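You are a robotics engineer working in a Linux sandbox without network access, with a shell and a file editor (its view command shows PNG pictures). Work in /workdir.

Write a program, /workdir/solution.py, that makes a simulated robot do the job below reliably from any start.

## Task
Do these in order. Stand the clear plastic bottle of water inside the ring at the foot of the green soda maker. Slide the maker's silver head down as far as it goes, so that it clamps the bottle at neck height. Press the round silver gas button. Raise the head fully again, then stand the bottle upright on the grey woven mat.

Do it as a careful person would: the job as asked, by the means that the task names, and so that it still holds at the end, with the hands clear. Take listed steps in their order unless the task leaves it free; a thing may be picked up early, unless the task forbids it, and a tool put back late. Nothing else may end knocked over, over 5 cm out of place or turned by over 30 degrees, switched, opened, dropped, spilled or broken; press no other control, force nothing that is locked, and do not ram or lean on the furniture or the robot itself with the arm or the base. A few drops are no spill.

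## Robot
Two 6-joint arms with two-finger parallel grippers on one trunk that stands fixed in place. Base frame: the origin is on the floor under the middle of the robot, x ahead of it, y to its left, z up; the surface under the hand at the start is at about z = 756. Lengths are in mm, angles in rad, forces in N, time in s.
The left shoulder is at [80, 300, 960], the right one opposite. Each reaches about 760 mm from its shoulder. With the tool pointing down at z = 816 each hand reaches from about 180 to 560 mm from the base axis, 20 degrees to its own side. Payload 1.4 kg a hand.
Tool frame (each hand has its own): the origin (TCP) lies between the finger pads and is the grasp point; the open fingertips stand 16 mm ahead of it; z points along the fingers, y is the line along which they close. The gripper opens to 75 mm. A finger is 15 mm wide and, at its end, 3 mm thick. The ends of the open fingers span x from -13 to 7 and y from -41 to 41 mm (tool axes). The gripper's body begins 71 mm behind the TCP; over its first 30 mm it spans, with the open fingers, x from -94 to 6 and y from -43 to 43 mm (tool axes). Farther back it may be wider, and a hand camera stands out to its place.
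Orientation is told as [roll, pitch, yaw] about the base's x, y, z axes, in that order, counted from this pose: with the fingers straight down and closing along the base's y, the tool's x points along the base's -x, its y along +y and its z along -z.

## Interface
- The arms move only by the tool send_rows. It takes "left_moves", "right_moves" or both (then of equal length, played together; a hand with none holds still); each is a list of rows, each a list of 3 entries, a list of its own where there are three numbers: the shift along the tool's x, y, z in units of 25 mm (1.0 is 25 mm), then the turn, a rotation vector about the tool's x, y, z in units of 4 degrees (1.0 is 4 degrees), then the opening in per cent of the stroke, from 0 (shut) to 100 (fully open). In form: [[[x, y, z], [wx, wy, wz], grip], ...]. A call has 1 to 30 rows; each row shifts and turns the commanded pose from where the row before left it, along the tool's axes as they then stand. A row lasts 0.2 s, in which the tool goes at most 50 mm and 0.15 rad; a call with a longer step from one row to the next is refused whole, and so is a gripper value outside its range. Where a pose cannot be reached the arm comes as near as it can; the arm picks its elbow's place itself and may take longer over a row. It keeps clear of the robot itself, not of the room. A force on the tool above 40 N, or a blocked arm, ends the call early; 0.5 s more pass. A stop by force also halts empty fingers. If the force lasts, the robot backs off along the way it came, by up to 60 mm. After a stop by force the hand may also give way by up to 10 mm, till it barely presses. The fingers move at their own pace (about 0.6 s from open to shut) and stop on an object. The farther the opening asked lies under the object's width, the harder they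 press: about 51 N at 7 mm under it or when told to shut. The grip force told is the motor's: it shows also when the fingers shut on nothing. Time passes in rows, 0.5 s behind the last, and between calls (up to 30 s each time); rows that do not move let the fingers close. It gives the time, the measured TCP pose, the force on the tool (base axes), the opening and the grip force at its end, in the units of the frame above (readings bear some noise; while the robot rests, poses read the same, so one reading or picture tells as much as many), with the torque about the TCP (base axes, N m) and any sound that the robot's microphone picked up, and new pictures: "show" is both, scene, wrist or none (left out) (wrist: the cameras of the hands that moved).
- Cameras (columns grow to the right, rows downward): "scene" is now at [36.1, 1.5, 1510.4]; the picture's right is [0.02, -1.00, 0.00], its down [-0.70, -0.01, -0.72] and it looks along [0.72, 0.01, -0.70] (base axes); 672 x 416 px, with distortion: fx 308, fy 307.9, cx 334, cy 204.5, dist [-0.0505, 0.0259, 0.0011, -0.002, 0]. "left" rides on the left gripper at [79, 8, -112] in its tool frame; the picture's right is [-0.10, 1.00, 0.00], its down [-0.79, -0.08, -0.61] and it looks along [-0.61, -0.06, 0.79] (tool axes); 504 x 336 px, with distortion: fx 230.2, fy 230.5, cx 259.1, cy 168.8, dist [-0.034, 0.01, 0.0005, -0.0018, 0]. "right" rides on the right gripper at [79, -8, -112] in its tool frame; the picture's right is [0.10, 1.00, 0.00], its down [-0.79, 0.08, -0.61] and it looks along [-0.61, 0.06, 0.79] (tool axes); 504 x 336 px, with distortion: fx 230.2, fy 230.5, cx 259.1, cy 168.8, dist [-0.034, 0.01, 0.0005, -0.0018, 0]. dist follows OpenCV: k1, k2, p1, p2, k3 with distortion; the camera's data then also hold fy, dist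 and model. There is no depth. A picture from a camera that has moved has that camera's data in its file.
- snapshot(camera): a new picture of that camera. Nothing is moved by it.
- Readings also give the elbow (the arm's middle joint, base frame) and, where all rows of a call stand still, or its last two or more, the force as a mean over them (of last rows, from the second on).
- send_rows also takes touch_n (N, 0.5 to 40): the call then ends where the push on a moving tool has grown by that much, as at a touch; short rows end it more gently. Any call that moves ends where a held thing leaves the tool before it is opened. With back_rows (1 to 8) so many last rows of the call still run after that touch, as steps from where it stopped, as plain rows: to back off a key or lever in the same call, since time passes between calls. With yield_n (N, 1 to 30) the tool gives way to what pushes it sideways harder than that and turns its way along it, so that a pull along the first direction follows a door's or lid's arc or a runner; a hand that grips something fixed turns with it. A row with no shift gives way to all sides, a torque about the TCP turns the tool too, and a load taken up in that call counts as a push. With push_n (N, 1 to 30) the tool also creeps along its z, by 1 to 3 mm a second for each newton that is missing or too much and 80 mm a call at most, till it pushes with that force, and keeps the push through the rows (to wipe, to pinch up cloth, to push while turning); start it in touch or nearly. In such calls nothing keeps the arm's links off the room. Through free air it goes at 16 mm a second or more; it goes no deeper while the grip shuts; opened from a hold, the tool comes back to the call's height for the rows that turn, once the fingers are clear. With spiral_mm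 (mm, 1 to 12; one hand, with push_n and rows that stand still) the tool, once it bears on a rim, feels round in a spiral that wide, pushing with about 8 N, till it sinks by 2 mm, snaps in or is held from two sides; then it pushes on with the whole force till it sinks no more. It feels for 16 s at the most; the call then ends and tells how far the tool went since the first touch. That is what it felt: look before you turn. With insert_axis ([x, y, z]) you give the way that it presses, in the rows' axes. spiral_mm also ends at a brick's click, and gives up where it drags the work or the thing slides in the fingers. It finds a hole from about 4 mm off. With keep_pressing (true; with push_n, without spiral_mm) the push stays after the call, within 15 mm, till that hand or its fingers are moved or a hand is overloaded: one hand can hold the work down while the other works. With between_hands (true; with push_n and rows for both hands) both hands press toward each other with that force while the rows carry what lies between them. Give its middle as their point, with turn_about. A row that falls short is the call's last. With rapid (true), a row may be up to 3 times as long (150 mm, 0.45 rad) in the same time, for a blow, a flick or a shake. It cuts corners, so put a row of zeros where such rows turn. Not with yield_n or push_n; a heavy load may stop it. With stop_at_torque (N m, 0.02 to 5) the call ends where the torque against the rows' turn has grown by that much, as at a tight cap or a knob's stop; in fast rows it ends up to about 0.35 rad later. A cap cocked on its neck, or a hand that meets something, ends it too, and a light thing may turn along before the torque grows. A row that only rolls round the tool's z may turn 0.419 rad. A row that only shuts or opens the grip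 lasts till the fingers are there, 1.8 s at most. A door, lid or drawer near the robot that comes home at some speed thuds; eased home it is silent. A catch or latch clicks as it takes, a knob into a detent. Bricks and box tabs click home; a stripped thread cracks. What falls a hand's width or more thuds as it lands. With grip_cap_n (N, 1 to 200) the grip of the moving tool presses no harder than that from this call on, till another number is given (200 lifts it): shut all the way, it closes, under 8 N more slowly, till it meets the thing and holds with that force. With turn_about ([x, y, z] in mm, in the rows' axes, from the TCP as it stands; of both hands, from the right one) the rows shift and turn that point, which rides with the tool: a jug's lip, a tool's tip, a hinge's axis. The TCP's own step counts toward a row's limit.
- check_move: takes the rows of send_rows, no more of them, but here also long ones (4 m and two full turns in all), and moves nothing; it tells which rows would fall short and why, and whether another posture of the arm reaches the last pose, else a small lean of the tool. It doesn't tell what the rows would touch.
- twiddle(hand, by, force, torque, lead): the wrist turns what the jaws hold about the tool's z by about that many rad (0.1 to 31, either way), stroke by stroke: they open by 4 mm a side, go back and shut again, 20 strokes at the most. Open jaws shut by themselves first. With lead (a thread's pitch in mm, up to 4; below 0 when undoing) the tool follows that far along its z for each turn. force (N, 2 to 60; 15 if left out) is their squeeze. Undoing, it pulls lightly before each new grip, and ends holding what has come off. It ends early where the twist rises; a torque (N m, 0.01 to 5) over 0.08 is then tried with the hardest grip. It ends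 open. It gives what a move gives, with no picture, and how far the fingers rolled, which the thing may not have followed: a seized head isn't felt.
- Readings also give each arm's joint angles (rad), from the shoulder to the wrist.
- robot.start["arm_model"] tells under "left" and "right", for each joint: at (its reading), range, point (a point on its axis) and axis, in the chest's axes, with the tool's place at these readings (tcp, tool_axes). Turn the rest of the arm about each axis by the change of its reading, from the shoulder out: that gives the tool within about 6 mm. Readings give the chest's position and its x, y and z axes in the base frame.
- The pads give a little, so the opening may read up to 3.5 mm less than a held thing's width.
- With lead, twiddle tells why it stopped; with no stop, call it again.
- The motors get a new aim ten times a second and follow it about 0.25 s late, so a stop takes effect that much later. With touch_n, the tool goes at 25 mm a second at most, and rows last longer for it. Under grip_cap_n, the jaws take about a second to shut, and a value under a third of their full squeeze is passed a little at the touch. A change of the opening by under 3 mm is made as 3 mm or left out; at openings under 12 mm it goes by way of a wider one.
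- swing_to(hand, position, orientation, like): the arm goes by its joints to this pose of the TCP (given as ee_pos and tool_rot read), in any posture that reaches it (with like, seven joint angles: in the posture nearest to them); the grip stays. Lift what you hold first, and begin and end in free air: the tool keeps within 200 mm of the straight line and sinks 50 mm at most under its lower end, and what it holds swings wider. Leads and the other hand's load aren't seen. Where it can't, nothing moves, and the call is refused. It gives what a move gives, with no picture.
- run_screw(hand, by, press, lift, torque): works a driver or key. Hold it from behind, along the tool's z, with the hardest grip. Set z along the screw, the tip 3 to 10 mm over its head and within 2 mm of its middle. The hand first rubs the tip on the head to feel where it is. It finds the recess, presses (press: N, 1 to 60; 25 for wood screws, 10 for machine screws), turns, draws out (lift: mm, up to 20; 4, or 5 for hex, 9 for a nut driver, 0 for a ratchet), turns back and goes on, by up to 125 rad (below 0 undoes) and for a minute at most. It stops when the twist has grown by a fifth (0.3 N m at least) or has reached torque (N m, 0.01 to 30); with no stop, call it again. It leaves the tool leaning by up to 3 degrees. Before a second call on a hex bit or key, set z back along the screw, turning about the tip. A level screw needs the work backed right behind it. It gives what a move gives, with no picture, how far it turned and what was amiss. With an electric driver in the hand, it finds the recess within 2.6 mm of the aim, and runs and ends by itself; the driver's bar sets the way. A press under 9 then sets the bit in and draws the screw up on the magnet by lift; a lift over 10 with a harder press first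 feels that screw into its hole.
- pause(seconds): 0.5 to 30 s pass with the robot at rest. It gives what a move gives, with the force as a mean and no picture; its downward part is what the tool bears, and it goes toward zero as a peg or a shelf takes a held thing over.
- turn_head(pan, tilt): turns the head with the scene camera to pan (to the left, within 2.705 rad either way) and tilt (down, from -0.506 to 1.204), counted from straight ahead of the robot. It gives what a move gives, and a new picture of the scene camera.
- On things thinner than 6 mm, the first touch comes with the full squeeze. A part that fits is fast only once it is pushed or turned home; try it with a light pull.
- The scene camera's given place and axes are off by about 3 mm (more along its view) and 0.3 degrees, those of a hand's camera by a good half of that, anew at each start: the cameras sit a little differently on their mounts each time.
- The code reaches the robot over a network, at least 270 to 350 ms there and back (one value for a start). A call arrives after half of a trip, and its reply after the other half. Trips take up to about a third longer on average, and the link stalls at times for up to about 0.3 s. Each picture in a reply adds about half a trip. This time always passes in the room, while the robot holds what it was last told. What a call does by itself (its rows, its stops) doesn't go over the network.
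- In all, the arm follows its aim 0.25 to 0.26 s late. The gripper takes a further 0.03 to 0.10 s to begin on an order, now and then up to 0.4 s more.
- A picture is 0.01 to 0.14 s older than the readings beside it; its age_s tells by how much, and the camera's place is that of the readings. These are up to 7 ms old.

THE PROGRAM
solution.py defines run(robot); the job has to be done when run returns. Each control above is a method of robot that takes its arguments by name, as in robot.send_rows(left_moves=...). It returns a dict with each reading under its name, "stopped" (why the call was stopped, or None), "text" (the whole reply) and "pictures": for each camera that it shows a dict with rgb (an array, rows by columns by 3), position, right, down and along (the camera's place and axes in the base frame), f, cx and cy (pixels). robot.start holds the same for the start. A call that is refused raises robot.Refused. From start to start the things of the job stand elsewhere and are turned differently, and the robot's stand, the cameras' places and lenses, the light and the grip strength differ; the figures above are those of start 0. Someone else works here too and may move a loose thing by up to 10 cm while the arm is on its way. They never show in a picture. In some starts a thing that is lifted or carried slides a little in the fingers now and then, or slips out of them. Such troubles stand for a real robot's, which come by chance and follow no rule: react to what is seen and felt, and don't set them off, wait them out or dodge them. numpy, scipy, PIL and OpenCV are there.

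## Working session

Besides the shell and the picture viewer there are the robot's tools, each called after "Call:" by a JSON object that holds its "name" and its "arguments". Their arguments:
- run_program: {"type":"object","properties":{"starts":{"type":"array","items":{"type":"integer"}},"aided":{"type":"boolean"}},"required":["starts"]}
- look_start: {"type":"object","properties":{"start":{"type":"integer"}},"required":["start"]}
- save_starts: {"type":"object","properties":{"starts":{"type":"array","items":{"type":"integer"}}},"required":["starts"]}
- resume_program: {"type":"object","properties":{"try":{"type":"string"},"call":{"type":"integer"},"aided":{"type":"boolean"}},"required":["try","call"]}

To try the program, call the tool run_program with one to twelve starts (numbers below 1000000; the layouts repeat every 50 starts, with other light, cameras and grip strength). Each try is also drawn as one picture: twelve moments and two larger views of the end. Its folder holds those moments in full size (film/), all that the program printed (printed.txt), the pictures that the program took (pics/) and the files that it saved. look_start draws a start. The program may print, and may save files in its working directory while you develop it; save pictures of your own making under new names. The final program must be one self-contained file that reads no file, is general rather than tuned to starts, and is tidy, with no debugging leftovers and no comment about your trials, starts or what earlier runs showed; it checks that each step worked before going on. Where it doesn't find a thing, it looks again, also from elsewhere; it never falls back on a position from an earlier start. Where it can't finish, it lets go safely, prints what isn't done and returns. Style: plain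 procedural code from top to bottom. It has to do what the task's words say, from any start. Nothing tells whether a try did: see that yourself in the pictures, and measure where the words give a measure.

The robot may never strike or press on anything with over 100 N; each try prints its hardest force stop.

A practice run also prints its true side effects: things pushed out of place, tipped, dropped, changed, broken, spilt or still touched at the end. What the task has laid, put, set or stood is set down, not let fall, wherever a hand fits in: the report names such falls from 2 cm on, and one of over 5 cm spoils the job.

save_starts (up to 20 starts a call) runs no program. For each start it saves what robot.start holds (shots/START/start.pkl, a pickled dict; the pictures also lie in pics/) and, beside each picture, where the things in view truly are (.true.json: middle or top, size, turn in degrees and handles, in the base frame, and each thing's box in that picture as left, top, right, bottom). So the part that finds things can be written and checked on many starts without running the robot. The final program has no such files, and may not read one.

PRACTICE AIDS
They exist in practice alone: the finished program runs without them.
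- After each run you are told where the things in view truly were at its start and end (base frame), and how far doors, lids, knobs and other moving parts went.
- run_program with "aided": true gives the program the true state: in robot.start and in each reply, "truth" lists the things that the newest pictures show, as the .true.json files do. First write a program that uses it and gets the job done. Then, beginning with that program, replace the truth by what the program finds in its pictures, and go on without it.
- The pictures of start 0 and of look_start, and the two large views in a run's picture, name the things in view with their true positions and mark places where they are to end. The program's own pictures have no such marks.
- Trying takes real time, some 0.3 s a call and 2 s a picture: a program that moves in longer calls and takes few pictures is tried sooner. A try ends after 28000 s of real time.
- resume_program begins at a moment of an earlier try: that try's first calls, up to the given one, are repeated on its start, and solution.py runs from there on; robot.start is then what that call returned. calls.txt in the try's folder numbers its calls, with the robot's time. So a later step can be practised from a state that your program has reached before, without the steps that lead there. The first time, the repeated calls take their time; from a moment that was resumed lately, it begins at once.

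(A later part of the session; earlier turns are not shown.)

```bash
cd /workdir; cat src/d_job.py
```

```text
# ---------------------------------------------------------------- keeping track of things and hands

def on_maker(maker, x, y, z):
    return maker["seat"] + turn_by(UP * maker["yaw"]) @ [x, y, z]


def in_makers_frame(maker, points):
    return (points - maker["seat"]) @ turn_by(UP * maker["yaw"])


def from_foot(maker, point):
    """The level way from the core of the maker's foot to a point."""
    x, y, _ = in_makers_frame(maker, point)
    middle, length, width, radius = FOOT[:4]
    x, y = np.clip([x, y], [middle - length + radius, radius - width], [middle + length - radius, width - radius])
    return (point - on_maker(maker, x, y, 0)) * [1, 1, 0]


def standing_at(maker, point):
    """The point on the maker's foot or on the table under a point."""
    return np.r_[point[:2], SEAT if np.linalg.norm(from_foot(maker, point)) < FOOT[3] else TABLE]


def snapshot(robot, camera="scene"):
    return robot.snapshot(camera=camera)["pictures"][camera]


def look_toward(robot, point):
    return robot.turn_head(pan=float(np.arctan2(point[1], point[0])), tilt=0.95)["pictures"]["scene"]


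def look_for(robot, name, find, toward=None):
    """What find returns for a picture. The head looks toward a point first, then all round."""
    found = None if toward is None else find(look_toward(robot, toward))
    for pan, tilt in ((0, 0.9), (0.6, 0.9), (-0.6, 0.9), (0.3, 0.7), (-0.3, 0.7), (0.3, 1.1), (-0.3, 1.1)):
        if found is None:
            found = find(robot.turn_head(pan=pan, tilt=tilt)["pictures"]["scene"])
    if found is None:
        raise RuntimeError(f"{name} is nowhere in sight")
    return found


def refind_maker(picture, last):
    """The maker at its last place or elsewhere, or None. Its head's drop stands unless the picture clearly differs."""
    field = edge_field(picture)
    maker, score = fit_maker(picture, field, last, 5, (FOOT, COLUMN, BUTTON))
    maker = maker if score > 0.35 else find_maker(picture, last["drop"])
    if maker is None:
        return None
    drop = head_drop(picture, maker)
    if abs(drop - last["drop"]) > 15:
        maker["drop"] = np.clip(drop, 0, HEAD_TRAVEL)
    maker = fit_maker(picture, field, maker, 2)[0]
    note("maker", None, maker=maker, score=score, drop=drop)  #DBG
    return maker


def refind_bottle(picture, world, faint=True):
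    """The standing bottle's foot at its last place or elsewhere, or None. With faint, a weak outline nearby will do."""
    field, maker = edge_field(picture), world["maker"]
    foot, _, score = fit_bottle(picture, field, standing_at(maker, world["bottle"]), 10)
    foot = foot if score > 0.33 else find_bottle(picture)
    if foot is None and faint:
        foot = find_bottle(picture, world["bottle"])
    if foot is not None and standing_at(maker, foot)[2] != foot[2]:
        foot = fit_bottle(picture, field, standing_at(maker, foot), 12)[0]
    note("bottle", None, foot=foot, score=score)  #DBG
    return foot


def track_maker(robot, world):
    last = world["maker"]
    world["maker"] = look_for(robot, "the soda maker", lambda picture: refind_maker(picture, last), last["seat"])
    return world["maker"]


def track_bottle(robot, world):
    seat = world["maker"]["seat"]
    world["bottle"] = look_for(robot, "the bottle", lambda picture: refind_bottle(picture, world), seat)
    return world["bottle"]


def on_mat(robot, foot):
    """Whether there is weave all round the near side of a bottle that stands here."""
    picture = look_toward(robot, foot)
    around = foot + 60 * np.array([[heading(np.arctan2(foot[1], foot[0]) + a) for a in np.linspace(1.6, 4.7, 20)]])
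    note("mat", None, foot=foot, woven=values_at(picture, woven(picture), around).mean())  #DBG
    return values_at(picture, woven(picture), around).mean() > 0.9


def hand_view(arm, picture):
    """The hand's picture with its camera put where it is held to truly be."""
    axes = {name: arm["turn"] @ picture[name] for name in ("right", "down", "along")}
    return dict(picture, **axes, position=true_pose(arm)[0] + arm["turn"] @ (picture["position"] - read_pose(arm)[0]))


def fit_hand(arm, picture, field, maker, foot, reach, angle, samples, back=0):
    """The arm with the correction under which its picture best shows these things, and the fit's score.
    The search turns the hand about a point that lies back behind the TCP."""
    view, (position, axes) = hand_view(arm, picture), true_pose(arm)
    outlines = [] if maker is None else [maker_outline(view["position"], maker, step=5)]
    outlines += [] if foot is None else [bottle_outline(view["position"], foot, step=2)]
    lever, spread = back * axes[:, 2], [reach] * 3 + [angle] * 3
    shift, rotation, score = fit_outline(view, field, np.vstack(outlines), position - lever, spread, samples)
    return dict(arm, shift=arm["shift"] + (lever - shift) @ rotation - lever, turn=rotation.T @ arm["turn"]), score


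def sight(arm, picture, maker, foot=None):
    """Correct the hand's true place from how its camera sees the maker and the standing bottle.
    A first sighting searches widely. The bottle has the last word on the shift, and a large change
    takes a clear fit. Tells whether it worked."""
    guess, searches = arm, [(2.0, 12, 0.08, 60000, 200), (1.0, 7, 0.03, 15000), (0.8, 2.5, 0.01, 3000)]
    for blur, *search in searches[1:] if arm["sighted"] else searches:
        guess, score = fit_hand(guess, picture, edge_field(picture, blur, 9), maker, foot, *search)
    bottle_score = 0  #DBG
    fits = score > 0.24
    if foot is not None:
        guess, bottle_score = fit_hand(guess, picture, edge_field(picture, 1.3, 5), None, foot, 3, 0, 2000)
        fits = score > 0.19 and bottle_score > 0.21
    arm["sighted"] = fits and np.linalg.norm(guess["shift"] - arm["shift"]) < (75 if score > 0.33 else 28)
    note("sight", guess, score=score, bscore=bottle_score, maker=maker, foot=foot, ok=arm["sighted"])  #DBG
    if arm["sighted"]:
        arm.update(shift=guess["shift"], turn=guess["turn"])
    return arm["sighted"]


def home_in(arm, position, rotation, within, maker, foot=None):
    """Go to a pose and sight the hand there, again while that changes its place by much."""
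    for _ in range(3):
        move(arm, position, rotation, step=20)
        before, picture = arm["shift"], snapshot(arm["robot"], arm["hand"])
        if sight(arm, picture, maker, foot) and np.linalg.norm(arm["shift"] - before) < within:
            return
    raise RuntimeError("the hand's camera can't confirm where the hand is")


def crowding(maker, point, azimuth):
    """Zero where a level hand at the point is well clear of the maker's head and column."""
    x, y, _ = in_makers_frame(maker, point - np.outer(np.arange(0, 300, 30), heading(azimuth))).T
    return max(0, 125 - np.hypot(x - np.clip(x, 0, COLUMN[0]), y).min()) / 10


def hiding(point, azimuth):
    """Zero where a level hand at the point leaves what it holds in sight of the head camera."""
    return max(0, 45 - abs(azimuth - np.arctan2(point[1], point[0])) / DEG) / 3


def best_approach(arm, maker, point, dip, back, load=0.0, shove=0.0, roll=0.0,
                  slant=45, leeway=25, lower=0, avoid=None):
    """The cost, azimuth and dip of the easiest way to a point from a stand-off back behind it.
    The hand comes from its own side of the maker, within leeway degrees of a slant to the maker's axis.
    Its fingers may dip more than asked, or up to lower degrees less. avoid gives a further cost."""
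    options = []
    for off in np.arange(-leeway, leeway + 1, 5):
        azimuth = maker["yaw"] + arm["side"] * (slant + off) * DEG
        for extra in sorted(range(-lower, 21, 2), key=abs):
            rotation, dipped = (aim(azimuth, dip + more * DEG, roll * arm["side"]) for more in (extra, extra + 10))
            stand_off = point - back * heading(azimuth)
            reach = min(strain(arm, stand_off, rotation), strain(arm, stand_off, dipped) + 1)
            reach += strain(arm, point, rotation, load, shove)
            cost = abs(off) / 25 + abs(extra) / 5 + reach + (avoid(point, azimuth) if avoid else 0)
            options.append((cost, azimuth, dip + extra * DEG))
            if cost - reach > min(options)[0] or reach < 0.01:
                break
    return min(options)


def best_arm(arms, plan):
    """The arm whose plan, a cost first, is cheapest, and the rest of that plan. One at work is preferred."""
    (cost, *rest), arm = min(((plan(arm), arm) for arm in arms), key=lambda both: both[0][0] + 2 * both[1]["parked"])
    note("plan", arm, cost=cost, rest=[np.round(r / DEG) if np.ndim(r) == 0 else r.round() for r in rest])  #DBG
    if cost > 20:
        raise RuntimeError("out of both arms' reach")
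    return arm, *rest


def face_maker(arms, arm, maker):
    """Give a hand its first sighting, well clear of the maker's head."""
    if not arm["sighted"]:
        point = on_maker(maker, 0, 0, HEAD[5] + 15 - maker["drop"])
        _, azimuth, dip = best_approach(arm, maker, point, 10 * DEG, 130)
        position, rotation = point - 130 * heading(azimuth), aim(azimuth, dip)
        travel(arms, arm, position, rotation)
        home_in(arm, position, rotation, 20, maker)


# ---------------------------------------------------------------- handling the bottle

def holds_bottle(arm):
    return arm["hold"] is not None and 36 < arm["reply"][arm["hand"] + "_width"] < 50


def held_bottle(arm):
    """The held bottle's foot and axis, from the hand's place and how it sits in the fingers."""
    position, rotation = true_pose(arm)
    return position + rotation @ arm["hold"]["foot"], rotation @ aim(0, arm["hold"]["dip"])[2]


def holding_pose(arm, foot, azimuth, under_head=False):
    """The hand's pose that puts the held bottle's foot at a point. Under the maker's head
    the neck leans back toward the hand, so that the fingers stay clear."""
    lean = max(0, LEAN + arm["hold"]["dip"] / 2) * under_head
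    rotation = aim(azimuth, arm["hold"]["dip"] - lean)
    return foot + UP * BOTTLE[0][1] * np.sin(lean) - rotation @ arm["hold"]["foot"], rotation


def bear(arm, foot, azimuth, under_head=False, step=10, within=3):
    """Bring the held bottle's foot to a point. A lift that friction holds back is cut short, and is tried harder."""
    for extra in (0, 0.6, 1.2):
        with contextlib.suppress(RuntimeError):
            move(arm, *holding_pose(arm, foot, azimuth, under_head), BOTTLE_WEIGHT + extra, step)
            return settle(arm, within + 5 * extra)
        if not holds_bottle(arm):
            raise RuntimeError("the bottle has left the fingers")
    raise RuntimeError("the arm is blocked")


def plan_taking(arm, maker, foot):
    in_maker, on_cloth = dict(back=110, leeway=35), dict(back=70, leeway=45, avoid=functools.partial(crowding, maker))
    needs = in_maker if foot[2] == SEAT else on_cloth
    return best_approach(arm, maker, foot + UP * NECK, -4 * DEG, load=BOTTLE_WEIGHT, **needs)


def plan_entering(arm, maker, dip):
    neck = maker["seat"] + UP * (NECK + HOVER)
    return best_approach(arm, maker, neck, dip / 2 - LEAN, 0, BOTTLE_WEIGHT, leeway=35, avoid=hiding)[:2]


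def take_bottle(robot, arms, arm, world):
    """Close the fingers on the neck of the standing bottle and lift it a little. Returns the hand's azimuth."""
    maker, foot = world["maker"], world["bottle"]
    face_maker(arms, arm, maker)
    in_maker = foot[2] == SEAT
    _, azimuth, dip = plan_taking(arm, maker, foot)
    rotation = aim(azimuth, dip)
    neck = foot + UP * NECK - GRIP_AHEAD * heading(azimuth)
    stand_off, close_up = (neck - back * heading(azimuth) for back in (110 if in_maker else 70, 22))
    travel(arms, arm, stand_off, rotation)
    set_grip(arm, 100)
    for position, within, seen in ((stand_off, 14, None if in_maker else foot), (close_up, 8, foot)):
        now = refind_bottle(snapshot(robot), world, faint=False)
        if now is not None and np.linalg.norm(now - foot) > 10:
            raise RuntimeError("the bottle has been moved")
        home_in(arm, position, rotation, within, maker, seen)
    move(arm, neck, rotation, step=8)
    settle(arm, 2.5)
    position, rotation = true_pose(arm)
    arm["hold"] = dict(foot=(foot - position) @ rotation * [1, 0, 1], dip=-np.arcsin(rotation[2, 2]))
    set_grip(arm, 0)
    note("taken", arm, shot=True)  #DBG
    if not holds_bottle(arm):
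        raise RuntimeError("the fingers missed the bottle's neck")
    bear(arm, foot + UP * HOVER, azimuth, in_maker, 5)
    check_hold(arm, snapshot(robot, arm["hand"]))
    return azimuth


def check_hold(arm, picture):
    """See in the hand's picture that the bottle is still in the fingers, and note how far it has slid."""
    view, (foot, axis) = hand_view(arm, picture), held_bottle(arm)
    field, outline = edge_field(picture, 0.8, 9), bottle_outline(view["position"], foot, axis, step=3)
    shift, _, score = fit_outline(view, field, outline, foot + NECK * axis, [2, 2, 5, 0.03, 0.03, 0])
    note("hold", arm, slid=shift, turned=turn_between(np.eye(3), _) / DEG, score=score, shot=True)  #DBG
    if not holds_bottle(arm):
        raise RuntimeError("the bottle has left the fingers")
    if score > 0.2 and shift[2] < -4:
        arm["hold"]["foot"] = arm["hold"]["foot"] + shift[2] * axis @ true_pose(arm)[1]


def route(maker, start, start_azimuth, goal, azimuth):
    """The bottle's foot and the hand's azimuth along a way low over the table, round the front of the maker's foot."""
    ends = -in_makers_frame(maker, [start, goal]) @ [1, 1j, 0]
    first, last = np.c_[abs(ends), np.angle(ends), [start_azimuth, azimuth]]
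    length = np.hypot(*(last - first)[:2] * [1, abs(ends).mean()])
    count = int(max(length / 14, abs(azimuth - start_azimuth) / 0.06)) + 2
    way = []
    for distance, bearing, azimuth in np.linspace(first, last, count + 1)[1:]:
        foot = np.r_[(maker["seat"] - distance * heading(maker["yaw"] + bearing))[:2], TABLE + HOVER]
        away = from_foot(maker, foot)
        way.append((foot + away * max(0, FOOT_BERTH / (np.linalg.norm(away) + 1e-6) - 1), azimuth))
    return way


def gates(maker, foot, azimuth):
    """Where a route to or from this place may end, each with a cost.
    The ring's gates lie beside the maker's foot, the best one right behind the hand."""
    if foot[2] != SEAT:
        return [(0, foot)]
    return [(abs(off) / 40, foot - 140 * heading(azimuth + off * DEG)) for off in sorted(range(-80, 81, 20), key=abs)
            if np.cos(azimuth + off * DEG - maker["yaw"]) > np.cos(117 * DEG)]


def plan_route(arm, maker, start, start_azimuth, goal, azimuth):
    """The cost of the easiest route between two places, and its first and last gate."""
    best = np.inf, start, goal
    pairs = itertools.product(gates(maker, start, start_azimuth), gates(maker, goal, azimuth))
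    for (leaving, first), (entering, last) in pairs:
        if leaving + entering < best[0]:
            way = route(maker, first, start_azimuth, last, azimuth)
            worst = max(strain(arm, foot + UP * NECK, aim(facing, 6 * DEG), BOTTLE_WEIGHT) for foot, facing in way)
            best = min(best, (leaving + entering + worst / 2, first, last), key=lambda option: option[0])
    return best


def plan_carrying(arm, maker, foot, cost, azimuth, goal):
    """The cost of taking the bottle and carrying it to a goal, given the cost and azimuth there."""
    taking, start_azimuth, _ = plan_taking(arm, maker, foot)
    return [taking + cost + plan_route(arm, maker, foot, start_azimuth, goal, azimuth)[0]]


def carry(arm, maker, goal, azimuth):
    position, rotation = wanted_pose(arm)
    way = route(maker, position + rotation @ arm["hold"]["foot"], azimuth_of(rotation), goal, azimuth)
    follow(arm, [holding_pose(arm, *point) for point in way], trim=np.zeros(6))


def lift_out(arm, maker, gate, azimuth):
    """Take the held bottle off the maker's foot and down to the table's level at a gate."""
    bear(arm, maker["seat"] + (gate - maker["seat"]) / 3 + UP * HOVER, azimuth, True)
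    bear(arm, gate + UP * HOVER, azimuth, within=10)
    bear(arm, np.r_[gate[:2], TABLE + HOVER], azimuth, within=10)


def touch_down(arm, spot, azimuth, under_head=False):
    """Lower the held bottle onto a spot and hand its weight over. The robot may stop the arm at the touch."""
    pose = holding_pose(arm, spot, azimuth, under_head)
    with contextlib.suppress(RuntimeError):
        move(arm, *pose, step=5)
    if not holds_bottle(arm):
        raise RuntimeError("the bottle has left the fingers")
    move(arm, *pose, load=0.0)


def let_go(arm, distance):
    """Slacken the arm, open the fingers and draw back. Opening can shift the robot's command, so it is set anew."""
    resting = joints_for(arm, *read_pose(arm))
    play((arm, [resting] * 2))
    start_from(arm, resting)
    set_grip(arm, 100)
    arm["hold"] = None
    back_off(arm, distance)
    swing(arm, arm["want"])


def ring_error(robot, arm, world, z=None):
    """Where the head camera sees the held bottle's foot: from the ring's middle, and from where it was held to be."""
    picture, (foot, axis) = snapshot(robot), held_bottle(arm)
    field = edge_field(picture)
    maker, score = fit_maker(picture, field, world["maker"], 3)
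    seen, _, bottle_score = fit_bottle(picture, field, np.r_[foot[:2], z or foot[2]], 8, 0.02, axis, 195)
    note("ring", arm, maker=maker, score=score, seen=seen, axis=_, held=(foot, axis), bscore=bottle_score)  #DBG
    if score < 0.25 or bottle_score < 0.25:
        raise RuntimeError("the bottle or the ring is not where it should be")
    world["maker"] = maker
    return (seen - maker["seat"]) * [1, 1, 0], (seen - foot) * [1, 1, 0]


def hover_over(robot, arm, world, offset, azimuth, within):
    """Bring the bottle's foot over a point near the ring's middle, by what the head camera sees."""
    under_head = np.linalg.norm(offset) < 70
    for _ in range(4):
        bear(arm, world["maker"]["seat"] + offset + UP * HOVER, azimuth, under_head, within=min(within, 3))
        error, surprise = ring_error(robot, arm, world)
        arm["hold"]["foot"] = arm["hold"]["foot"] + surprise @ true_pose(arm)[1]
        if np.linalg.norm(error - offset) < within:
            return


def recover(arm, world):
    """After trouble: set down the bottle if it is still held, and draw the hand back and up."""
    if arm["parked"] or "maker" not in world:
        return
    maker, rotation = world["maker"], wanted_pose(arm)[1]
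    azimuth = azimuth_of(rotation)
    if arm["hold"] is not None:
        world["bottle"] = held_bottle(arm)[0]
        if holds_bottle(arm):
            if np.linalg.norm(from_foot(maker, world["bottle"])) < FOOT_BERTH - 15:
                bear(arm, np.r_[world["bottle"][:2], SEAT + HOVER], azimuth, True, 5)
                lift_out(arm, maker, plan_route(arm, maker, maker["seat"], azimuth, maker["seat"], azimuth)[1], azimuth)
            world["bottle"] = standing_at(maker, held_bottle(arm)[0])
            touch_down(arm, world["bottle"], azimuth)
        let_go(arm, 40)
    back_off(arm, 80 if crowding(maker, wanted_pose(arm)[0], azimuth) else 0)
    withdraw(arm)
    arm.update(shift=np.zeros(3), turn=np.eye(3), sighted=False)


# ---------------------------------------------------------------- the job's steps

def survey(robot, arms, world):
    for arm in arms:
        park(arm)
    world["maker"] = look_for(robot, "the soda maker", lambda picture: find_maker(picture, 0))
    world["bottle"] = look_for(robot, "the bottle", find_bottle, world["maker"]["seat"])


def bottle_into_ring(robot, arms, world):
    """Carry the bottle by its neck to a gate, lift it over the ring, and stand it in the middle."""
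    maker, foot = track_maker(robot, world), track_bottle(robot, world)
    arm = best_arm(arms, lambda arm: plan_carrying(arm, maker, foot, *plan_entering(arm, maker, 0), maker["seat"]))[0]
    azimuth = take_bottle(robot, arms, arm, world)

    if world["bottle"][2] != SEAT:
        maker = track_maker(robot, world)
        taken, azimuth = azimuth, plan_entering(arm, maker, arm["hold"]["dip"])[1]
        gate = plan_route(arm, maker, foot, taken, maker["seat"], azimuth)[2]
        note("gate", arm, gate=gate, azimuth=azimuth / DEG)  #DBG
        carry(arm, maker, gate, azimuth)
        bear(arm, gate + UP * HOVER, azimuth, within=10)
        check_hold(arm, snapshot(robot, arm["hand"]))
        hover_over(robot, arm, world, gate - maker["seat"], azimuth, 10)
    offset = np.zeros(3)
    for _ in range(3):
        hover_over(robot, arm, world, offset, azimuth, 2)
        touch_down(arm, world["maker"]["seat"] + offset, azimuth, True)
        error = ring_error(robot, arm, world, SEAT)[0]
        if np.linalg.norm(error) < 4.5:
            break
        offset = np.clip(offset - 0.6 * error, -6, 6)
        hanging = held_bottle(arm)[0][2] - SEAT - 5
        if hanging > 3:
            arm["hold"]["foot"] = arm["hold"]["foot"] - UP * hanging @ true_pose(arm)[1]
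    let_go(arm, 110)

    maker, picture = track_maker(robot, world), snapshot(robot)
    foot, axis, score = fit_bottle(picture, edge_field(picture), maker["seat"], 6, 0.04)
    note("seated", arm, foot=foot, axis=axis, score=score, maker=maker)  #DBG
    world["bottle"] = foot
    if score < 0.25 or np.linalg.norm(foot - maker["seat"]) > 12 or axis[2] < np.cos(2.2 * DEG):
        raise RuntimeError("the bottle doesn't stand within the ring")
    sight(arm, snapshot(robot, arm["hand"]), maker)


def lower_head(robot, arms, world):
    """Push the head's top down with shut fingertips, as far as it goes."""
    maker = track_maker(robot, world)
    if maker["drop"] == HEAD_TRAVEL:
        return
    top = on_maker(maker, 10, 0, HEAD[5] - maker["drop"] + TIP_BELOW_TCP)
    arm, azimuth, dip = best_arm(arms, lambda arm: best_approach(arm, maker, top, 12 * DEG, 60, shove=-23, slant=60))
    face_maker(arms, arm, maker)
    above = np.r_[top[:2], SEAT + HEAD[5] + 40]
    travel(arms, arm, above, aim(azimuth, dip))
    set_grip(arm, 0)
    arm["clicked"] = False
    move(arm, top, aim(azimuth, dip), step=10)
    if push(arm, -1, HEAD_TRAVEL - maker["drop"], 12):
        world["maker"] = dict(maker, drop=HEAD_TRAVEL)
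    move(arm, above, aim(azimuth, dip))
    back_off(arm, 110)
    if track_maker(robot, world)["drop"] < HEAD_TRAVEL:
        raise RuntimeError("the head is not all the way down")


def plan_press(arm, maker):
    button = on_maker(maker, BUTTON[0] - 15, 0, BUTTON[5] + TIP_BELOW_TCP + 15)
    return best_approach(arm, maker, button, 12 * DEG, 90, leeway=45, lower=10)


def press_button(robot, arms, world):
    """Press the button with shut fingertips, and listen for its click."""
    maker = track_maker(robot, world)
    arm, azimuth, dip = best_arm(arms, lambda arm: plan_press(arm, maker))
    rotation = aim(azimuth, dip)
    button = on_maker(maker, BUTTON[0], 0, BUTTON[5] + TIP_BELOW_TCP) - 16 * heading(azimuth)
    stand_off = button + UP * 20 - 90 * heading(azimuth)
    face_maker(arms, arm, maker)
    travel(arms, arm, stand_off, rotation)
    set_grip(arm, 0)
    move(arm, stand_off, rotation)
    move(arm, button + UP * 20, rotation, step=15)
    settle(arm, 3)
    arm["clicked"] = False
    with contextlib.suppress(RuntimeError):
        move(arm, button, step=6)
        move(arm, button, load=-6)
    note("pressed", arm, clicked=arm["clicked"], stop=arm["reply"]["stopped"])  #DBG
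    push(arm, -1, 25, 15)
    move(arm, button + UP * 25, rotation, load=0.0, step=12)
    back_off(arm, 200 if np.cos(azimuth - maker["yaw"]) < 0.9 else 120)
    if not arm["clicked"]:
        raise RuntimeError("the gas button didn't click")


def steady_maker(arms, arm, maker):
    """Lay shut fingertips on the maker's foot, behind the ring or else before it. Tells whether they reach there."""
    for x, slant in ((49, 55), (-41, 35)):
        tip = on_maker(maker, x, -41 * arm["side"], 3)
        cost, azimuth, dip = best_approach(arm, maker, tip, 35 * DEG, 70, shove=-18, roll=np.pi / 2,
                                           slant=slant, leeway=15, lower=10)
        note("plan", arm, cost=cost, rest=[azimuth / DEG, dip / DEG])  #DBG
        if cost < 8:
            break
    else:
        return False
    rotation, looking = (aim(azimuth, angle, arm["side"] * np.pi / 2) for angle in (dip, 18 * DEG))
    position = tip - 16 * rotation[:, 2]
    lookout = np.r_[(position - 125 * heading(azimuth))[:2], SEAT + NECK], looking
    face_maker(arms, arm, maker)
    travel(arms, arm, *lookout)
    set_grip(arm, 0)
    home_in(arm, *lookout, 14, maker)
    move(arm, position + UP * 40 - 80 * heading(azimuth), rotation)
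    move(arm, position + UP * 20, rotation, step=12)
    settle(arm, 3)
    move(arm, position, rotation, step=6)
    return True


def plan_fork(arm, maker):
    point = on_maker(maker, 33, -26 * arm["side"], (HEAD[4] + HEAD[5]) / 2 - maker["drop"])
    return *best_approach(arm, maker, point, -5 * DEG, 110, shove=30, roll=np.pi / 2, slant=55, leeway=10), point


def raise_head(robot, arms, world):
    """One hand's open jaws, one above the other, fork the head's side next to the bottle's neck.
    The other hand holds the maker down, which would tip otherwise."""
    maker = track_maker(robot, world)
    if maker["drop"] == 0:
        return
    arm, azimuth, dip, fork = best_arm(arms, lambda arm: plan_fork(arm, maker))
    rotation = aim(azimuth, dip, arm["side"] * np.pi / 2)
    face_maker(arms, arm, maker)
    helpers = [other for other in arms if other is not arm and steady_maker(arms, other, maker)]
    travel([arm] if helpers else arms, arm, fork - 110 * heading(azimuth), rotation)
    set_grip(arm, 100)
    home_in(arm, fork - 110 * heading(azimuth), rotation, 14, maker)
    home_in(arm, fork - 65 * heading(azimuth), rotation, 8, maker)
    move(arm, fork, rotation, step=10)
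    settle(arm, 3)
    note("forked", arm, shot=True)  #DBG
    arm["clicked"] = False
    move(arm, fork + UP * 15, step=6)
    if push(arm, 1, maker["drop"], 18, helpers):
        world["maker"] = dict(maker, drop=0)
    risen = maker["drop"] if arm["clicked"] else min(true_pose(arm)[0][2] - 15 - fork[2], maker["drop"])
    move(arm, fork + UP * (risen + 3), rotation)
    back_off(arm, 120)
    for helper in helpers:
        move(helper, wanted_pose(helper)[0] + UP * 55, step=12)
        back_off(helper, 110)
        withdraw(helper)
    if track_maker(robot, world)["drop"] > 0:
        raise RuntimeError("the head is not all the way up")


def plan_setting(arm, maker, mat):
    """The cost, azimuth and place of the best spot for this arm: near the mat's middle, and clear of the trunk."""
    spots, depths = mat
    best = np.inf, 0.0, spots[0]
    for spot, depth in zip(spots[::37], depths[::37]):
        neck = spot + UP * (NECK + HOVER)
        radial = np.arctan2(*(spot - arm["shoulder"])[1::-1])
        off_middle = max(0, 120 - depth) / 12 + np.linalg.norm(spot - spots.mean(0)) / 40
        if spot[0] > 245 and off_middle < best[0]:
            for azimuth in radial + arm["side"] * np.array([0, 15, 30]) * DEG:
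                cost = off_middle + crowding(maker, neck, azimuth)
                cost += strain(arm, neck, aim(azimuth, -4 * DEG), BOTTLE_WEIGHT)
                if cost < best[0]:
                    best = cost, azimuth, spot
    return best


def bottle_onto_mat(robot, arms, world):
    """Carry the bottle by its neck out of the ring and low over the table, and stand it on the mat."""
    for arm in arms:
        park(arm)
    mat = look_for(robot, "the mat", find_mat)
    mat = look_for(robot, "the mat", find_mat, mat[0].mean(0))
    maker, foot = track_maker(robot, world), track_bottle(robot, world)
    if foot[2] == TABLE and on_mat(robot, foot):
        return
    arm = best_arm(arms, lambda arm: plan_carrying(arm, maker, foot, *plan_setting(arm, maker, mat)))[0]
    _, azimuth, spot = plan_setting(arm, maker, mat)
    taken = take_bottle(robot, arms, arm, world)
    if foot[2] == SEAT:
        lift_out(arm, maker, plan_route(arm, maker, foot, taken, spot, azimuth)[1], taken)
    check_hold(arm, snapshot(robot, arm["hand"]))
    note("spot", arm, spot=spot, azimuth=azimuth / DEG)  #DBG
    carry(arm, maker, spot, azimuth)
    check_hold(arm, snapshot(robot, arm["hand"]))
    bear(arm, spot + UP * (HOVER - 3), azimuth)
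    touch_down(arm, spot, azimuth)
    note("down", arm, shot=True)  #DBG
    let_go(arm, 70)
    world["bottle"] = spot
    withdraw(arm)
    if not on_mat(robot, track_bottle(robot, world)):
        raise RuntimeError("the bottle doesn't stand on the mat")


def run(robot):
    arms = [new_arm(robot, "right", 1), new_arm(robot, "left", -1)]
    world = {}
    steps = [(survey, "find the soda maker and the bottle"),
             (bottle_into_ring, "stand the bottle in the ring"),
             (lower_head, "slide the head down"),
             (press_button, "press the gas button"),
             (raise_head, "raise the head"),
             (bottle_onto_mat, "stand the bottle on the mat")]
    for number, (step, name) in enumerate(steps):
        for _ in range(5):
            try:
                note("step", None, name=name)  #DBG
                step(robot, arms, world)
                break
            except (RuntimeError, robot.Refused) as trouble:
                print(f"Trouble, trying to {name}: {trouble}")
                note("trouble", None, text=str(trouble))  #DBG
                for arm in arms:
                    try:
                        recover(arm, world)
                    except (RuntimeError, robot.Refused) as trouble:
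                        print(f"Trouble, drawing the {arm['hand']} hand back: {trouble}")
        else:
            print("Not done:", "; ".join(name for _, name in steps[number:]))
            return
    print("Done: the water is fizzed and the bottle stands on the mat.")
```

```bash
cd /workdir; cp -r src src_v7; ls runs | tail -8; ls runs/030* | head -20; cat dev/z22.py; python dev/rl.py 030 29 trouble,sight,plan,step | head -60
```

```text
030_start130
030_start131
030_start132
030_start133
030_start134
030_start135
030_start29
030_start517
runs/030_start109:
calls.txt
film
film.png
log.pkl
pics
printed.txt
solution.py

runs/030_start115:
calls.txt
film
film.png
log.pkl
pics
printed.txt
solution.py

runs/030_start128:
calls.txt
# lag at the end of calls while holding; blocked or not
import sys; sys.path.insert(0,'/workdir/dev')
from rl import *
def rows(f):
    for e,r,T in walk(load(f)):
        if e[0]=='note' and e[2]=='play':
            a=dict(e[3],reply=r); p,R=sol.read_pose(a); sp,sR=sol.pose_at(a,a['sent']); wp,_=sol.pose_at(a,a['want'])
            yield e[1],a,r,p,sp,wp,sol.turn_between(R,sR)
if __name__=='__main__':
    f=folder(sys.argv[1],sys.argv[2])[0]; lo,hi=map(int,sys.argv[3:5])
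    np.set_printoptions(precision=3,suppress=True,linewidth=220)
    for k,a,r,p,sp,wp,t in rows(f):
        if lo<=k<=hi: print(k,a['hand'][0],p.round(),'dp',(p-wp).round(1),'lag %.1f rot %.3f'%(np.linalg.norm(sp-p),np.linalg.norm(t)),'ld',round(a['load'],1),'dq',a['sent']-sol.joints_for(a,*sol.read_pose(a)),'q2 %.2f'%a['sent'][2],(r['stopped'] or '')[:50])
0 0s step name=find the soda maker and the bottle
8 15s step name=stand the bottle in the ring
10 20s plan R [ 328. -577. 1305.] cost=1.20 rest=[]
13 26s sight R [ 511. -206. 1091.] sh [ 29.   5. -36.] tn [0.3 9.1 1.1] score=0.41 bscore=0 ok=True
15 29s sight R [ 485. -206. 1117.] sh [ 32.   6. -39.] tn [-0.3  9.8  1.7] score=0.43 bscore=0 ok=True
20 36s sight R [ 411. -202.  967.] sh [ 43.   5. -38.] tn [0.1 8.  1.9] score=0.25 bscore=0.26 ok=True
23 40s sight R [ 429. -164.  965.] sh [ 42.   2. -41.] tn [-1.1  8.6  1.7] score=0.20 bscore=0.35 ok=True
31 57s trouble text=the arm is blocked
41 74s step name=stand the bottle in the ring
43 77s plan R [ 330. -577. 1304.] cost=1.40 rest=[]
46 83s sight R [ 512. -207. 1092.] sh [ 29.   3. -36.] tn [0.1 9.3 1.5] score=0.41 bscore=0 ok=True
48 86s sight R [ 486. -210. 1116.] sh [ 32.   4. -39.] tn [-0.2 10.   2. ] score=0.43 bscore=0 ok=True
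53 94s sight R [ 397. -198.  969.] sh [ 43.   7. -39.] tn [0.2 8.2 1.8] score=0.25 bscore=0.27 ok=True
56 97s sight R [ 414. -165.  965.] sh [ 42.   3. -40.] tn [-1.   8.8  1.6] score=0.22 bscore=0.34 ok=True
93 156s trouble text=the arm is blocked
96 164s step name=stand the bottle in the ring
98 168s plan R [ 544. -147.  999.] cost=1.19 rest=[]
99 172s trouble text=stopped in row 5 (right hand): the arm was blocked; the commanded pose is now the measured
103 184s step name=stand the bottle in the ring
105 187s plan R [ 465. -161. 1004.] cost=5.62 rest=[]
106 192s trouble text=stopped in row 5 (right hand): the arm was blocked; the commanded pose is now the measured
116 212s step name=stand the bottle in the ring
118 215s plan R [ 329. -578. 1305.] cost=1.20 rest=[]
121 221s sight R [ 512. -208. 1091.] sh [ 29.   4. -37.] tn [0.2 9.1 1.3] score=0.39 bscore=0 ok=True
123 224s sight R [ 484. -208. 1117.] sh [ 30.   5. -40.] tn [-0.2  9.9  1.7] score=0.43 bscore=0 ok=True
128 231s sight R [ 412. -205.  965.] sh [ 44.   6. -41.] tn [-0.2  8.3  2. ] score=0.24 bscore=0.30 ok=True
131 235s sight R [ 430. -172.  963.] sh [ 43.   3. -44.] tn [-1.1  8.8  1.8] score=0.21 bscore=0.32 ok=True
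139 252s trouble text=the arm is blocked
```

```bash
cd /workdir; cat src/b_see.py
```

```text
# ---------------------------------------------------------------- pictures

def turn_by(vector):
    return Rotation.from_rotvec(vector).as_matrix()


def heading(azimuth):
    return np.array([np.cos(azimuth), np.sin(azimuth), 0.0])


def project(picture, points):
    d = points - picture["position"]
    depth = np.maximum(d @ picture["along"], 1e-3)
    x = np.clip(d @ picture["right"] / depth, -2, 2)
    y = np.clip(d @ picture["down"] / depth, -2, 2)
    k1, k2, p1, p2, k3 = picture["dist"]
    r = x * x + y * y
    s = 1 + r * (k1 + r * (k2 + r * k3))
    u = picture["cx"] + picture["f"] * (x * s + 2 * p1 * x * y + p2 * (r + 2 * x * x))
    v = picture["cy"] + picture["fy"] * (y * s + 2 * p2 * x * y + p1 * (r + 2 * y * y))
    return np.stack([u, v], -1).astype(np.float32)


def values_at(picture, image, points):
    """The image's values at a two-dimensional array of points, zero outside the picture."""
    return cv2.remap(image.astype(np.float32), project(picture, points), None, cv2.INTER_LINEAR)


def level_grid(z, step):
    """Points that cover the robot's reach at one height."""
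    x, y = np.meshgrid(np.arange(100, 900, step), np.arange(-700, 800, step))
    return np.dstack([x, y, np.full(x.shape, z)]).astype(float)


def colours(picture):
    return gaussian_filter(picture["rgb"].astype(np.float32), (0.7, 0.7, 0)).transpose(2, 0, 1)


def saturation(picture):
    rgb = colours(picture)
    return (rgb.max(0) - rgb.min(0)) / (rgb.max(0) + 10)


def edge_field(picture, blur=0.8, glints=1):
    """Edge directions as doubled-angle vectors, near length one however faint the edge is.
    Highlights narrower than glints pixels are left out."""
    red, green, blue = picture["rgb"].astype(np.float32).transpose(2, 0, 1)
    grey = cv2.morphologyEx(gaussian_filter((red + green + blue) / 3, 0.4), cv2.MORPH_OPEN, np.ones((1, glints)))
    field = 0
    for layers in ([grey], [red - green, (red + green) / 2 - blue]):
        slopes = [gaussian_filter(a, blur, (0, 1)) + 1j * gaussian_filter(a, blur, (1, 0)) for a in layers]
        energy = sum(np.abs(s) ** 2 for s in slopes).astype(np.float32)
        contrast = cv2.dilate(energy, np.ones((3, 3))) + 3 * np.median(energy) + 1e-6
        field = field + sum(s * s for s in slopes) / contrast
    return np.dstack([field.real, field.imag]).astype(np.float32) / 2


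def fit_outline(picture, field, outline, pivot, spread, samples=4000, kept=120):
    """Shift an outline (rows of point and tangent) and turn it about the pivot till it lies on edges.
    spread holds the likely size of the shift and turn. Returns shift, rotation and score."""
    pixels = project(picture, outline[:, :3])
    outline = outline[((pixels > 0) & (pixels < field.shape[1::-1])).all(1)]
    if len(outline) < 20:
        return np.zeros(3), np.eye(3), 0.0
    along = project(picture, outline[:, :3] + outline[:, 3:]) - project(picture, outline[:, :3])
    doubled = 2 * np.arctan2(along[:, 0], -along[:, 1])
    normals = np.c_[np.cos(doubled), np.sin(doubled)].ravel() / len(outline)

    def scores(tries):
        moves = tries * spread
        points = (outline[:, :3] - pivot) @ turn_by(-moves[:, 3:]) + pivot + moves[:, None, :3]
        return values_at(picture, field, points).reshape(len(tries), -1) @ normals - 0.003 * (tries ** 2).sum(1)

    tries = RNG.normal(size=(samples, 6)) * np.greater(spread, 0)
    score = np.concatenate([scores(part) for part in np.array_split(tries, samples // 2000 + 1)])
    best = np.argsort(-score)[:kept]
    tries, score = tries[best], score[best]
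    for generation in range(60):
        apart = tries[RNG.integers(kept, size=kept)] - tries[RNG.integers(kept, size=kept)]
        if generation < 30:
            step = 0.1 * (RNG.normal(size=tries.shape) * np.greater(spread, 0) + apart)
        else:
            step = tries[np.argsort(-score)[RNG.integers(kept // 10, size=kept)]] - tries + 0.6 * apart
        fresh = tries + step * RNG.random((kept, 1)) ** 0.5
        fresh_score = scores(fresh)
        better = fresh_score > score
        tries[better], score[better] = fresh[better], fresh_score[better]
    found = tries[score.argmax()] * spread
    return found[:3], turn_by(found[3:]), score.max()


# ---------------------------------------------------------------- outlines

def placed(outline, origin, rotation):
    return np.c_[outline[:, :3] @ rotation.T + origin, outline[:, 3:] @ rotation.T]


def block_rim(block, step):
    """Evenly spaced points round a block, with their tangents."""
    middle, length, width, radius = block[:4]
    a = np.linspace(0, 2 * np.pi, 81) + 0.01
    x = middle + np.sign(np.cos(a)) * (length - radius) + radius * np.cos(a)
    y = np.sign(np.sin(a)) * (width - radius) + radius * np.sin(a)
    way = np.r_[0, np.cumsum(np.hypot(np.diff(x), np.diff(y)))]
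    at = np.arange(0, way[-1], step)
    rim, ahead = (np.c_[np.interp(s, way, x), np.interp(s, way, y)] for s in (at, at + 1))
    return rim, ahead - rim


def inside_block(block, points):
    middle, length, width, radius, bottom, top = block
    corner = np.abs(points[..., :2] - [middle, 0]) - [length - radius, width - radius]
    within = np.linalg.norm(np.maximum(corner, 0), axis=-1) < radius - 1
    return within & (points[..., 2] > bottom + 1) & (points[..., 2] < top - 1)


def maker_outline(eye, maker, parts=(FOOT, COLUMN, HEAD, BUTTON), step=7):
    """The edges of these parts of the maker that can be seen from the eye."""
    rotation = turn_by(UP * maker["yaw"])
    eye = (eye - maker["seat"]) @ rotation
    blocks = {block: block for block in (FOOT, COLUMN, BUTTON)}
    blocks[HEAD] = HEAD[:4] + (HEAD[4] - maker["drop"], HEAD[5] - maker["drop"])
    rows = []
    for part in parts:
        middle, bottom, top = blocks[part][0], *blocks[part][4:]
        rim, tangents = block_rim(part, step)
        for z in (top,) if part in (COLUMN, BUTTON) else (top, bottom):
            rows += [[*point, z, *tangent, 0] for point, tangent in zip(rim, tangents)]
        rim = block_rim(part, 1)[0]
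        bearing = np.angle((rim - eye[:2]) @ [1, 1j] / complex(middle - eye[0], -eye[1]))
        for side in (rim[bearing.argmin()], rim[bearing.argmax()]):
            rows += [[*side, z, 0, 0, 1] for z in np.arange(bottom + step / 2, top, step)]
    rows = np.array(rows)
    to_eye = eye - rows[:, :3]
    to_eye /= np.linalg.norm(to_eye, axis=1, keepdims=True)
    rays = rows[:, None, :3] + to_eye[:, None] * np.geomspace(3, 450, 60)[:, None]
    hidden = np.any([inside_block(block, rays).any(1) for block in blocks.values()], 0)
    return placed(rows[~hidden], maker["seat"], rotation)


def bottle_outline(eye, foot, axis=UP, up_to=225, step=4):
    """The bottle's outline as seen from the eye, as far as a height on it."""
    rotation = turn_by(np.cross(UP, axis))
    eye = (eye - foot) @ rotation
    facing, distance = np.arctan2(eye[1], eye[0]), np.hypot(eye[0], eye[1])
    rows = []
    for (z0, r0), (z1, r1) in zip(BOTTLE, BOTTLE[1:]):
        slope = (r1 - r0) / (z1 - z0)
        grazing = (r0 + slope * (eye[2] - z0)) / distance
        for side in (-1, 1) if abs(grazing) < 1 else ():
            out = heading(facing + side * np.arccos(grazing))
            rows += [[*(out * (r0 + slope * (z - z0)) + UP * z), *(out * slope + UP)]
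                     for z in np.arange(z0 + step / 2, z1, step)]
    for (z, radius), span in ((BOTTLE[0], 1.5), (BOTTLE[-1], np.pi)):
        rows += [[*(heading(a) * radius + UP * z), *heading(a + np.pi / 2)]
                 for a in facing + np.linspace(-span, span, int(2.5 * span * radius / step))]
    rows = np.array(rows)
    return placed(rows[rows[:, 2] <= up_to], foot, rotation)


# ---------------------------------------------------------------- finding things with the head camera

def fit_maker(picture, field, maker, reach, parts=(FOOT, COLUMN, HEAD, BUTTON)):
    """The maker's place within about reach of a guess, and the fit's score."""
    outline = maker_outline(picture["position"], maker, parts)
    shift, rotation, score = fit_outline(picture, field, outline, maker["seat"], [reach, reach, 0, 0, 0, reach / 100])
    return dict(maker, seat=maker["seat"] + shift, yaw=maker["yaw"] + np.arctan2(rotation[1, 0], rotation[0, 0])), score


def find_maker(picture, drop):
    """Start from the near end of each large green patch. None if no patch fits."""
    red, green, blue = colours(picture)
    grid = level_grid(TABLE + 10, 4)
    mask = values_at(picture, (green - np.maximum(red, 0.9 * blue)) / (green + red + 20), grid) > 0.04
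    mask = cv2.morphologyEx(mask.astype(np.uint8), cv2.MORPH_OPEN, np.ones((3, 3)))
    count, labels, stats, _ = cv2.connectedComponentsWithStats(mask)
    field, fits = edge_field(picture), []
    for label in [k for k in range(1, count) if stats[k, cv2.CC_STAT_AREA] > 400]:
        away = grid[labels == label] - picture["position"]
        distance = np.hypot(away[:, 0], away[:, 1])
        front = away[distance < distance.min() + 25].mean(0)
        bearing = np.arctan2(front[1], front[0])
        seat = np.r_[(picture["position"] + front + 50 * heading(bearing))[:2], SEAT]
        for yaw in bearing + np.array([-25, 0, 25]) * DEG:
            fits.append(fit_maker(picture, field, dict(seat=seat, yaw=yaw, drop=drop), 15))
    if not fits:
        return None
    maker, score = fit_maker(picture, field, max(fits, key=lambda fit: fit[1])[0], 4)
    print("maker score", score)  #DBG
    return maker if score > 0.25 else None


def head_drop(picture, maker):
    """How far the maker's head stands below its highest place."""
    field, fits = edge_field(picture), []
    maker = fit_maker(picture, field, maker, 2, (FOOT, COLUMN, BUTTON))[0]
    for drop in np.linspace(0, HEAD_TRAVEL, 4):
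        outline = maker_outline(picture["position"], dict(maker, drop=drop), (HEAD,), 3)
        shift, _, score = fit_outline(picture, field, outline, maker["seat"], [0, 0, 10, 0, 0, 0], 500, 30)
        fits.append((score, drop - shift[2]))
    return max(fits)[1]


def fit_bottle(picture, field, foot, reach, lean=0.0, axis=UP, up_to=225):
    """The bottle's foot and axis near a guess, and the fit's score. The foot's height is taken as known."""
    outline = bottle_outline(picture["position"], foot, axis, up_to)
    shift, rotation, score = fit_outline(picture, field, outline, foot, [reach, reach, 0, lean, lean, 0], 3000, 60)
    return foot + shift, rotation @ axis, score


def on_table(picture, grid):
    """Which points of a level grid lie within the red tablecloth."""
    red, green, blue = colours(picture)
    cloth = values_at(picture, (red > 1.4 * green + 10) & (blue > 0.9 * green), grid) > 0.5
    cloth = cv2.morphologyEx(cloth.astype(np.uint8), cv2.MORPH_OPEN, np.ones((5, 5)))
    if cloth.any():
        cloth = cv2.fillConvexPoly(cloth, cv2.convexHull(cv2.findNonZero(cloth)), 1)
    return cloth > 0


def weave(picture, blur):
    """How much fine texture the picture shows."""
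    grey = picture["rgb"].astype(np.float32).mean(2)
    return gaussian_filter(np.abs(gaussian_filter(grey, 0.7) - gaussian_filter(grey, 2)) / (grey + 20), blur)


def veil(picture, feet):
    """How far colour and weave are washed out within a bottle's shape at each of these places."""
    vivid = np.minimum(np.maximum(saturation(picture) / 0.45, weave(picture, 1.3) / 0.03), 1)
    away = (feet - picture["position"]) * [1, 1, 0]
    away /= np.linalg.norm(away, axis=2, keepdims=True)
    across = np.cross(UP, away)
    inside = [feet + UP * z + across * w for z in (0, 50, 100, 150) for w in (-25, 0, 25)]
    outside = [feet + UP * z + across * w for z in (0, 50, 100, 150) for w in (-54, 54)] + [feet - away * 58] * 3
    inside, outside = (np.mean([values_at(picture, vivid, points) for points in side], 0) for side in (inside, outside))
    return outside - inside


def find_bottle(picture, near=None):
    """Where the bottle stands on the table: a washed-out shape with its outline. None if nowhere.
    Against the weave the outline is faint, which will do near a place where the bottle is expected."""
    grid = level_grid(TABLE, 6)
    in_view = np.ones(picture["rgb"].shape[:2])
    likely = on_table(picture, grid) & (values_at(picture, in_view, grid + UP * NECK) > 0.5)
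    if near is not None:
        likely &= np.linalg.norm((grid - near)[..., :2], axis=2) < 160
    washed = veil(picture, grid) * likely
    peaks = (washed == cv2.dilate(washed, np.ones((9, 9)))) & (washed > 0.1)
    field, fits = edge_field(picture), []
    for guess in grid[peaks][np.argsort(-washed[peaks])[:8]]:
        foot, _, score = fit_bottle(picture, field, guess, 12)
        fits.append((score + 0.4 * veil(picture, foot[None, None]).item(), score, foot))
    print("bottle scores", [(round(float(f[0]), 2), round(float(f[1]), 2)) for f in sorted(fits, key=lambda f: -f[0])[:3]])  #DBG
    merit, score, foot = max(fits, key=lambda fit: fit[0], default=(0, 0, None))
    return foot if score > 0.33 or (near is not None and merit > 0.33) else None


def woven(picture):
    """Where the picture shows grey weave."""
    return (saturation(picture) < 0.25) & (weave(picture, 2.5) > 0.012)


def find_mat(picture):
    """Points on the woven patch within the tablecloth, and how far each lies from its edge. None if there is none."""
    grid = level_grid(TABLE + 3, 4)
    mask = (values_at(picture, woven(picture), grid) > 0.5) & on_table(picture, grid)
    mask = cv2.morphologyEx(mask.astype(np.uint8), cv2.MORPH_CLOSE, np.ones((3, 3)))
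    depth = 4 * cv2.distanceTransform(np.pad(mask, 1), cv2.DIST_L2, 5)[1:-1, 1:-1]
    if depth.max() < 65:
        return None
    labels = cv2.connectedComponents((depth > 55).astype(np.uint8))[1]
    inner = labels == labels.flat[depth.argmax()]
    return grid[inner], depth[inner]
```

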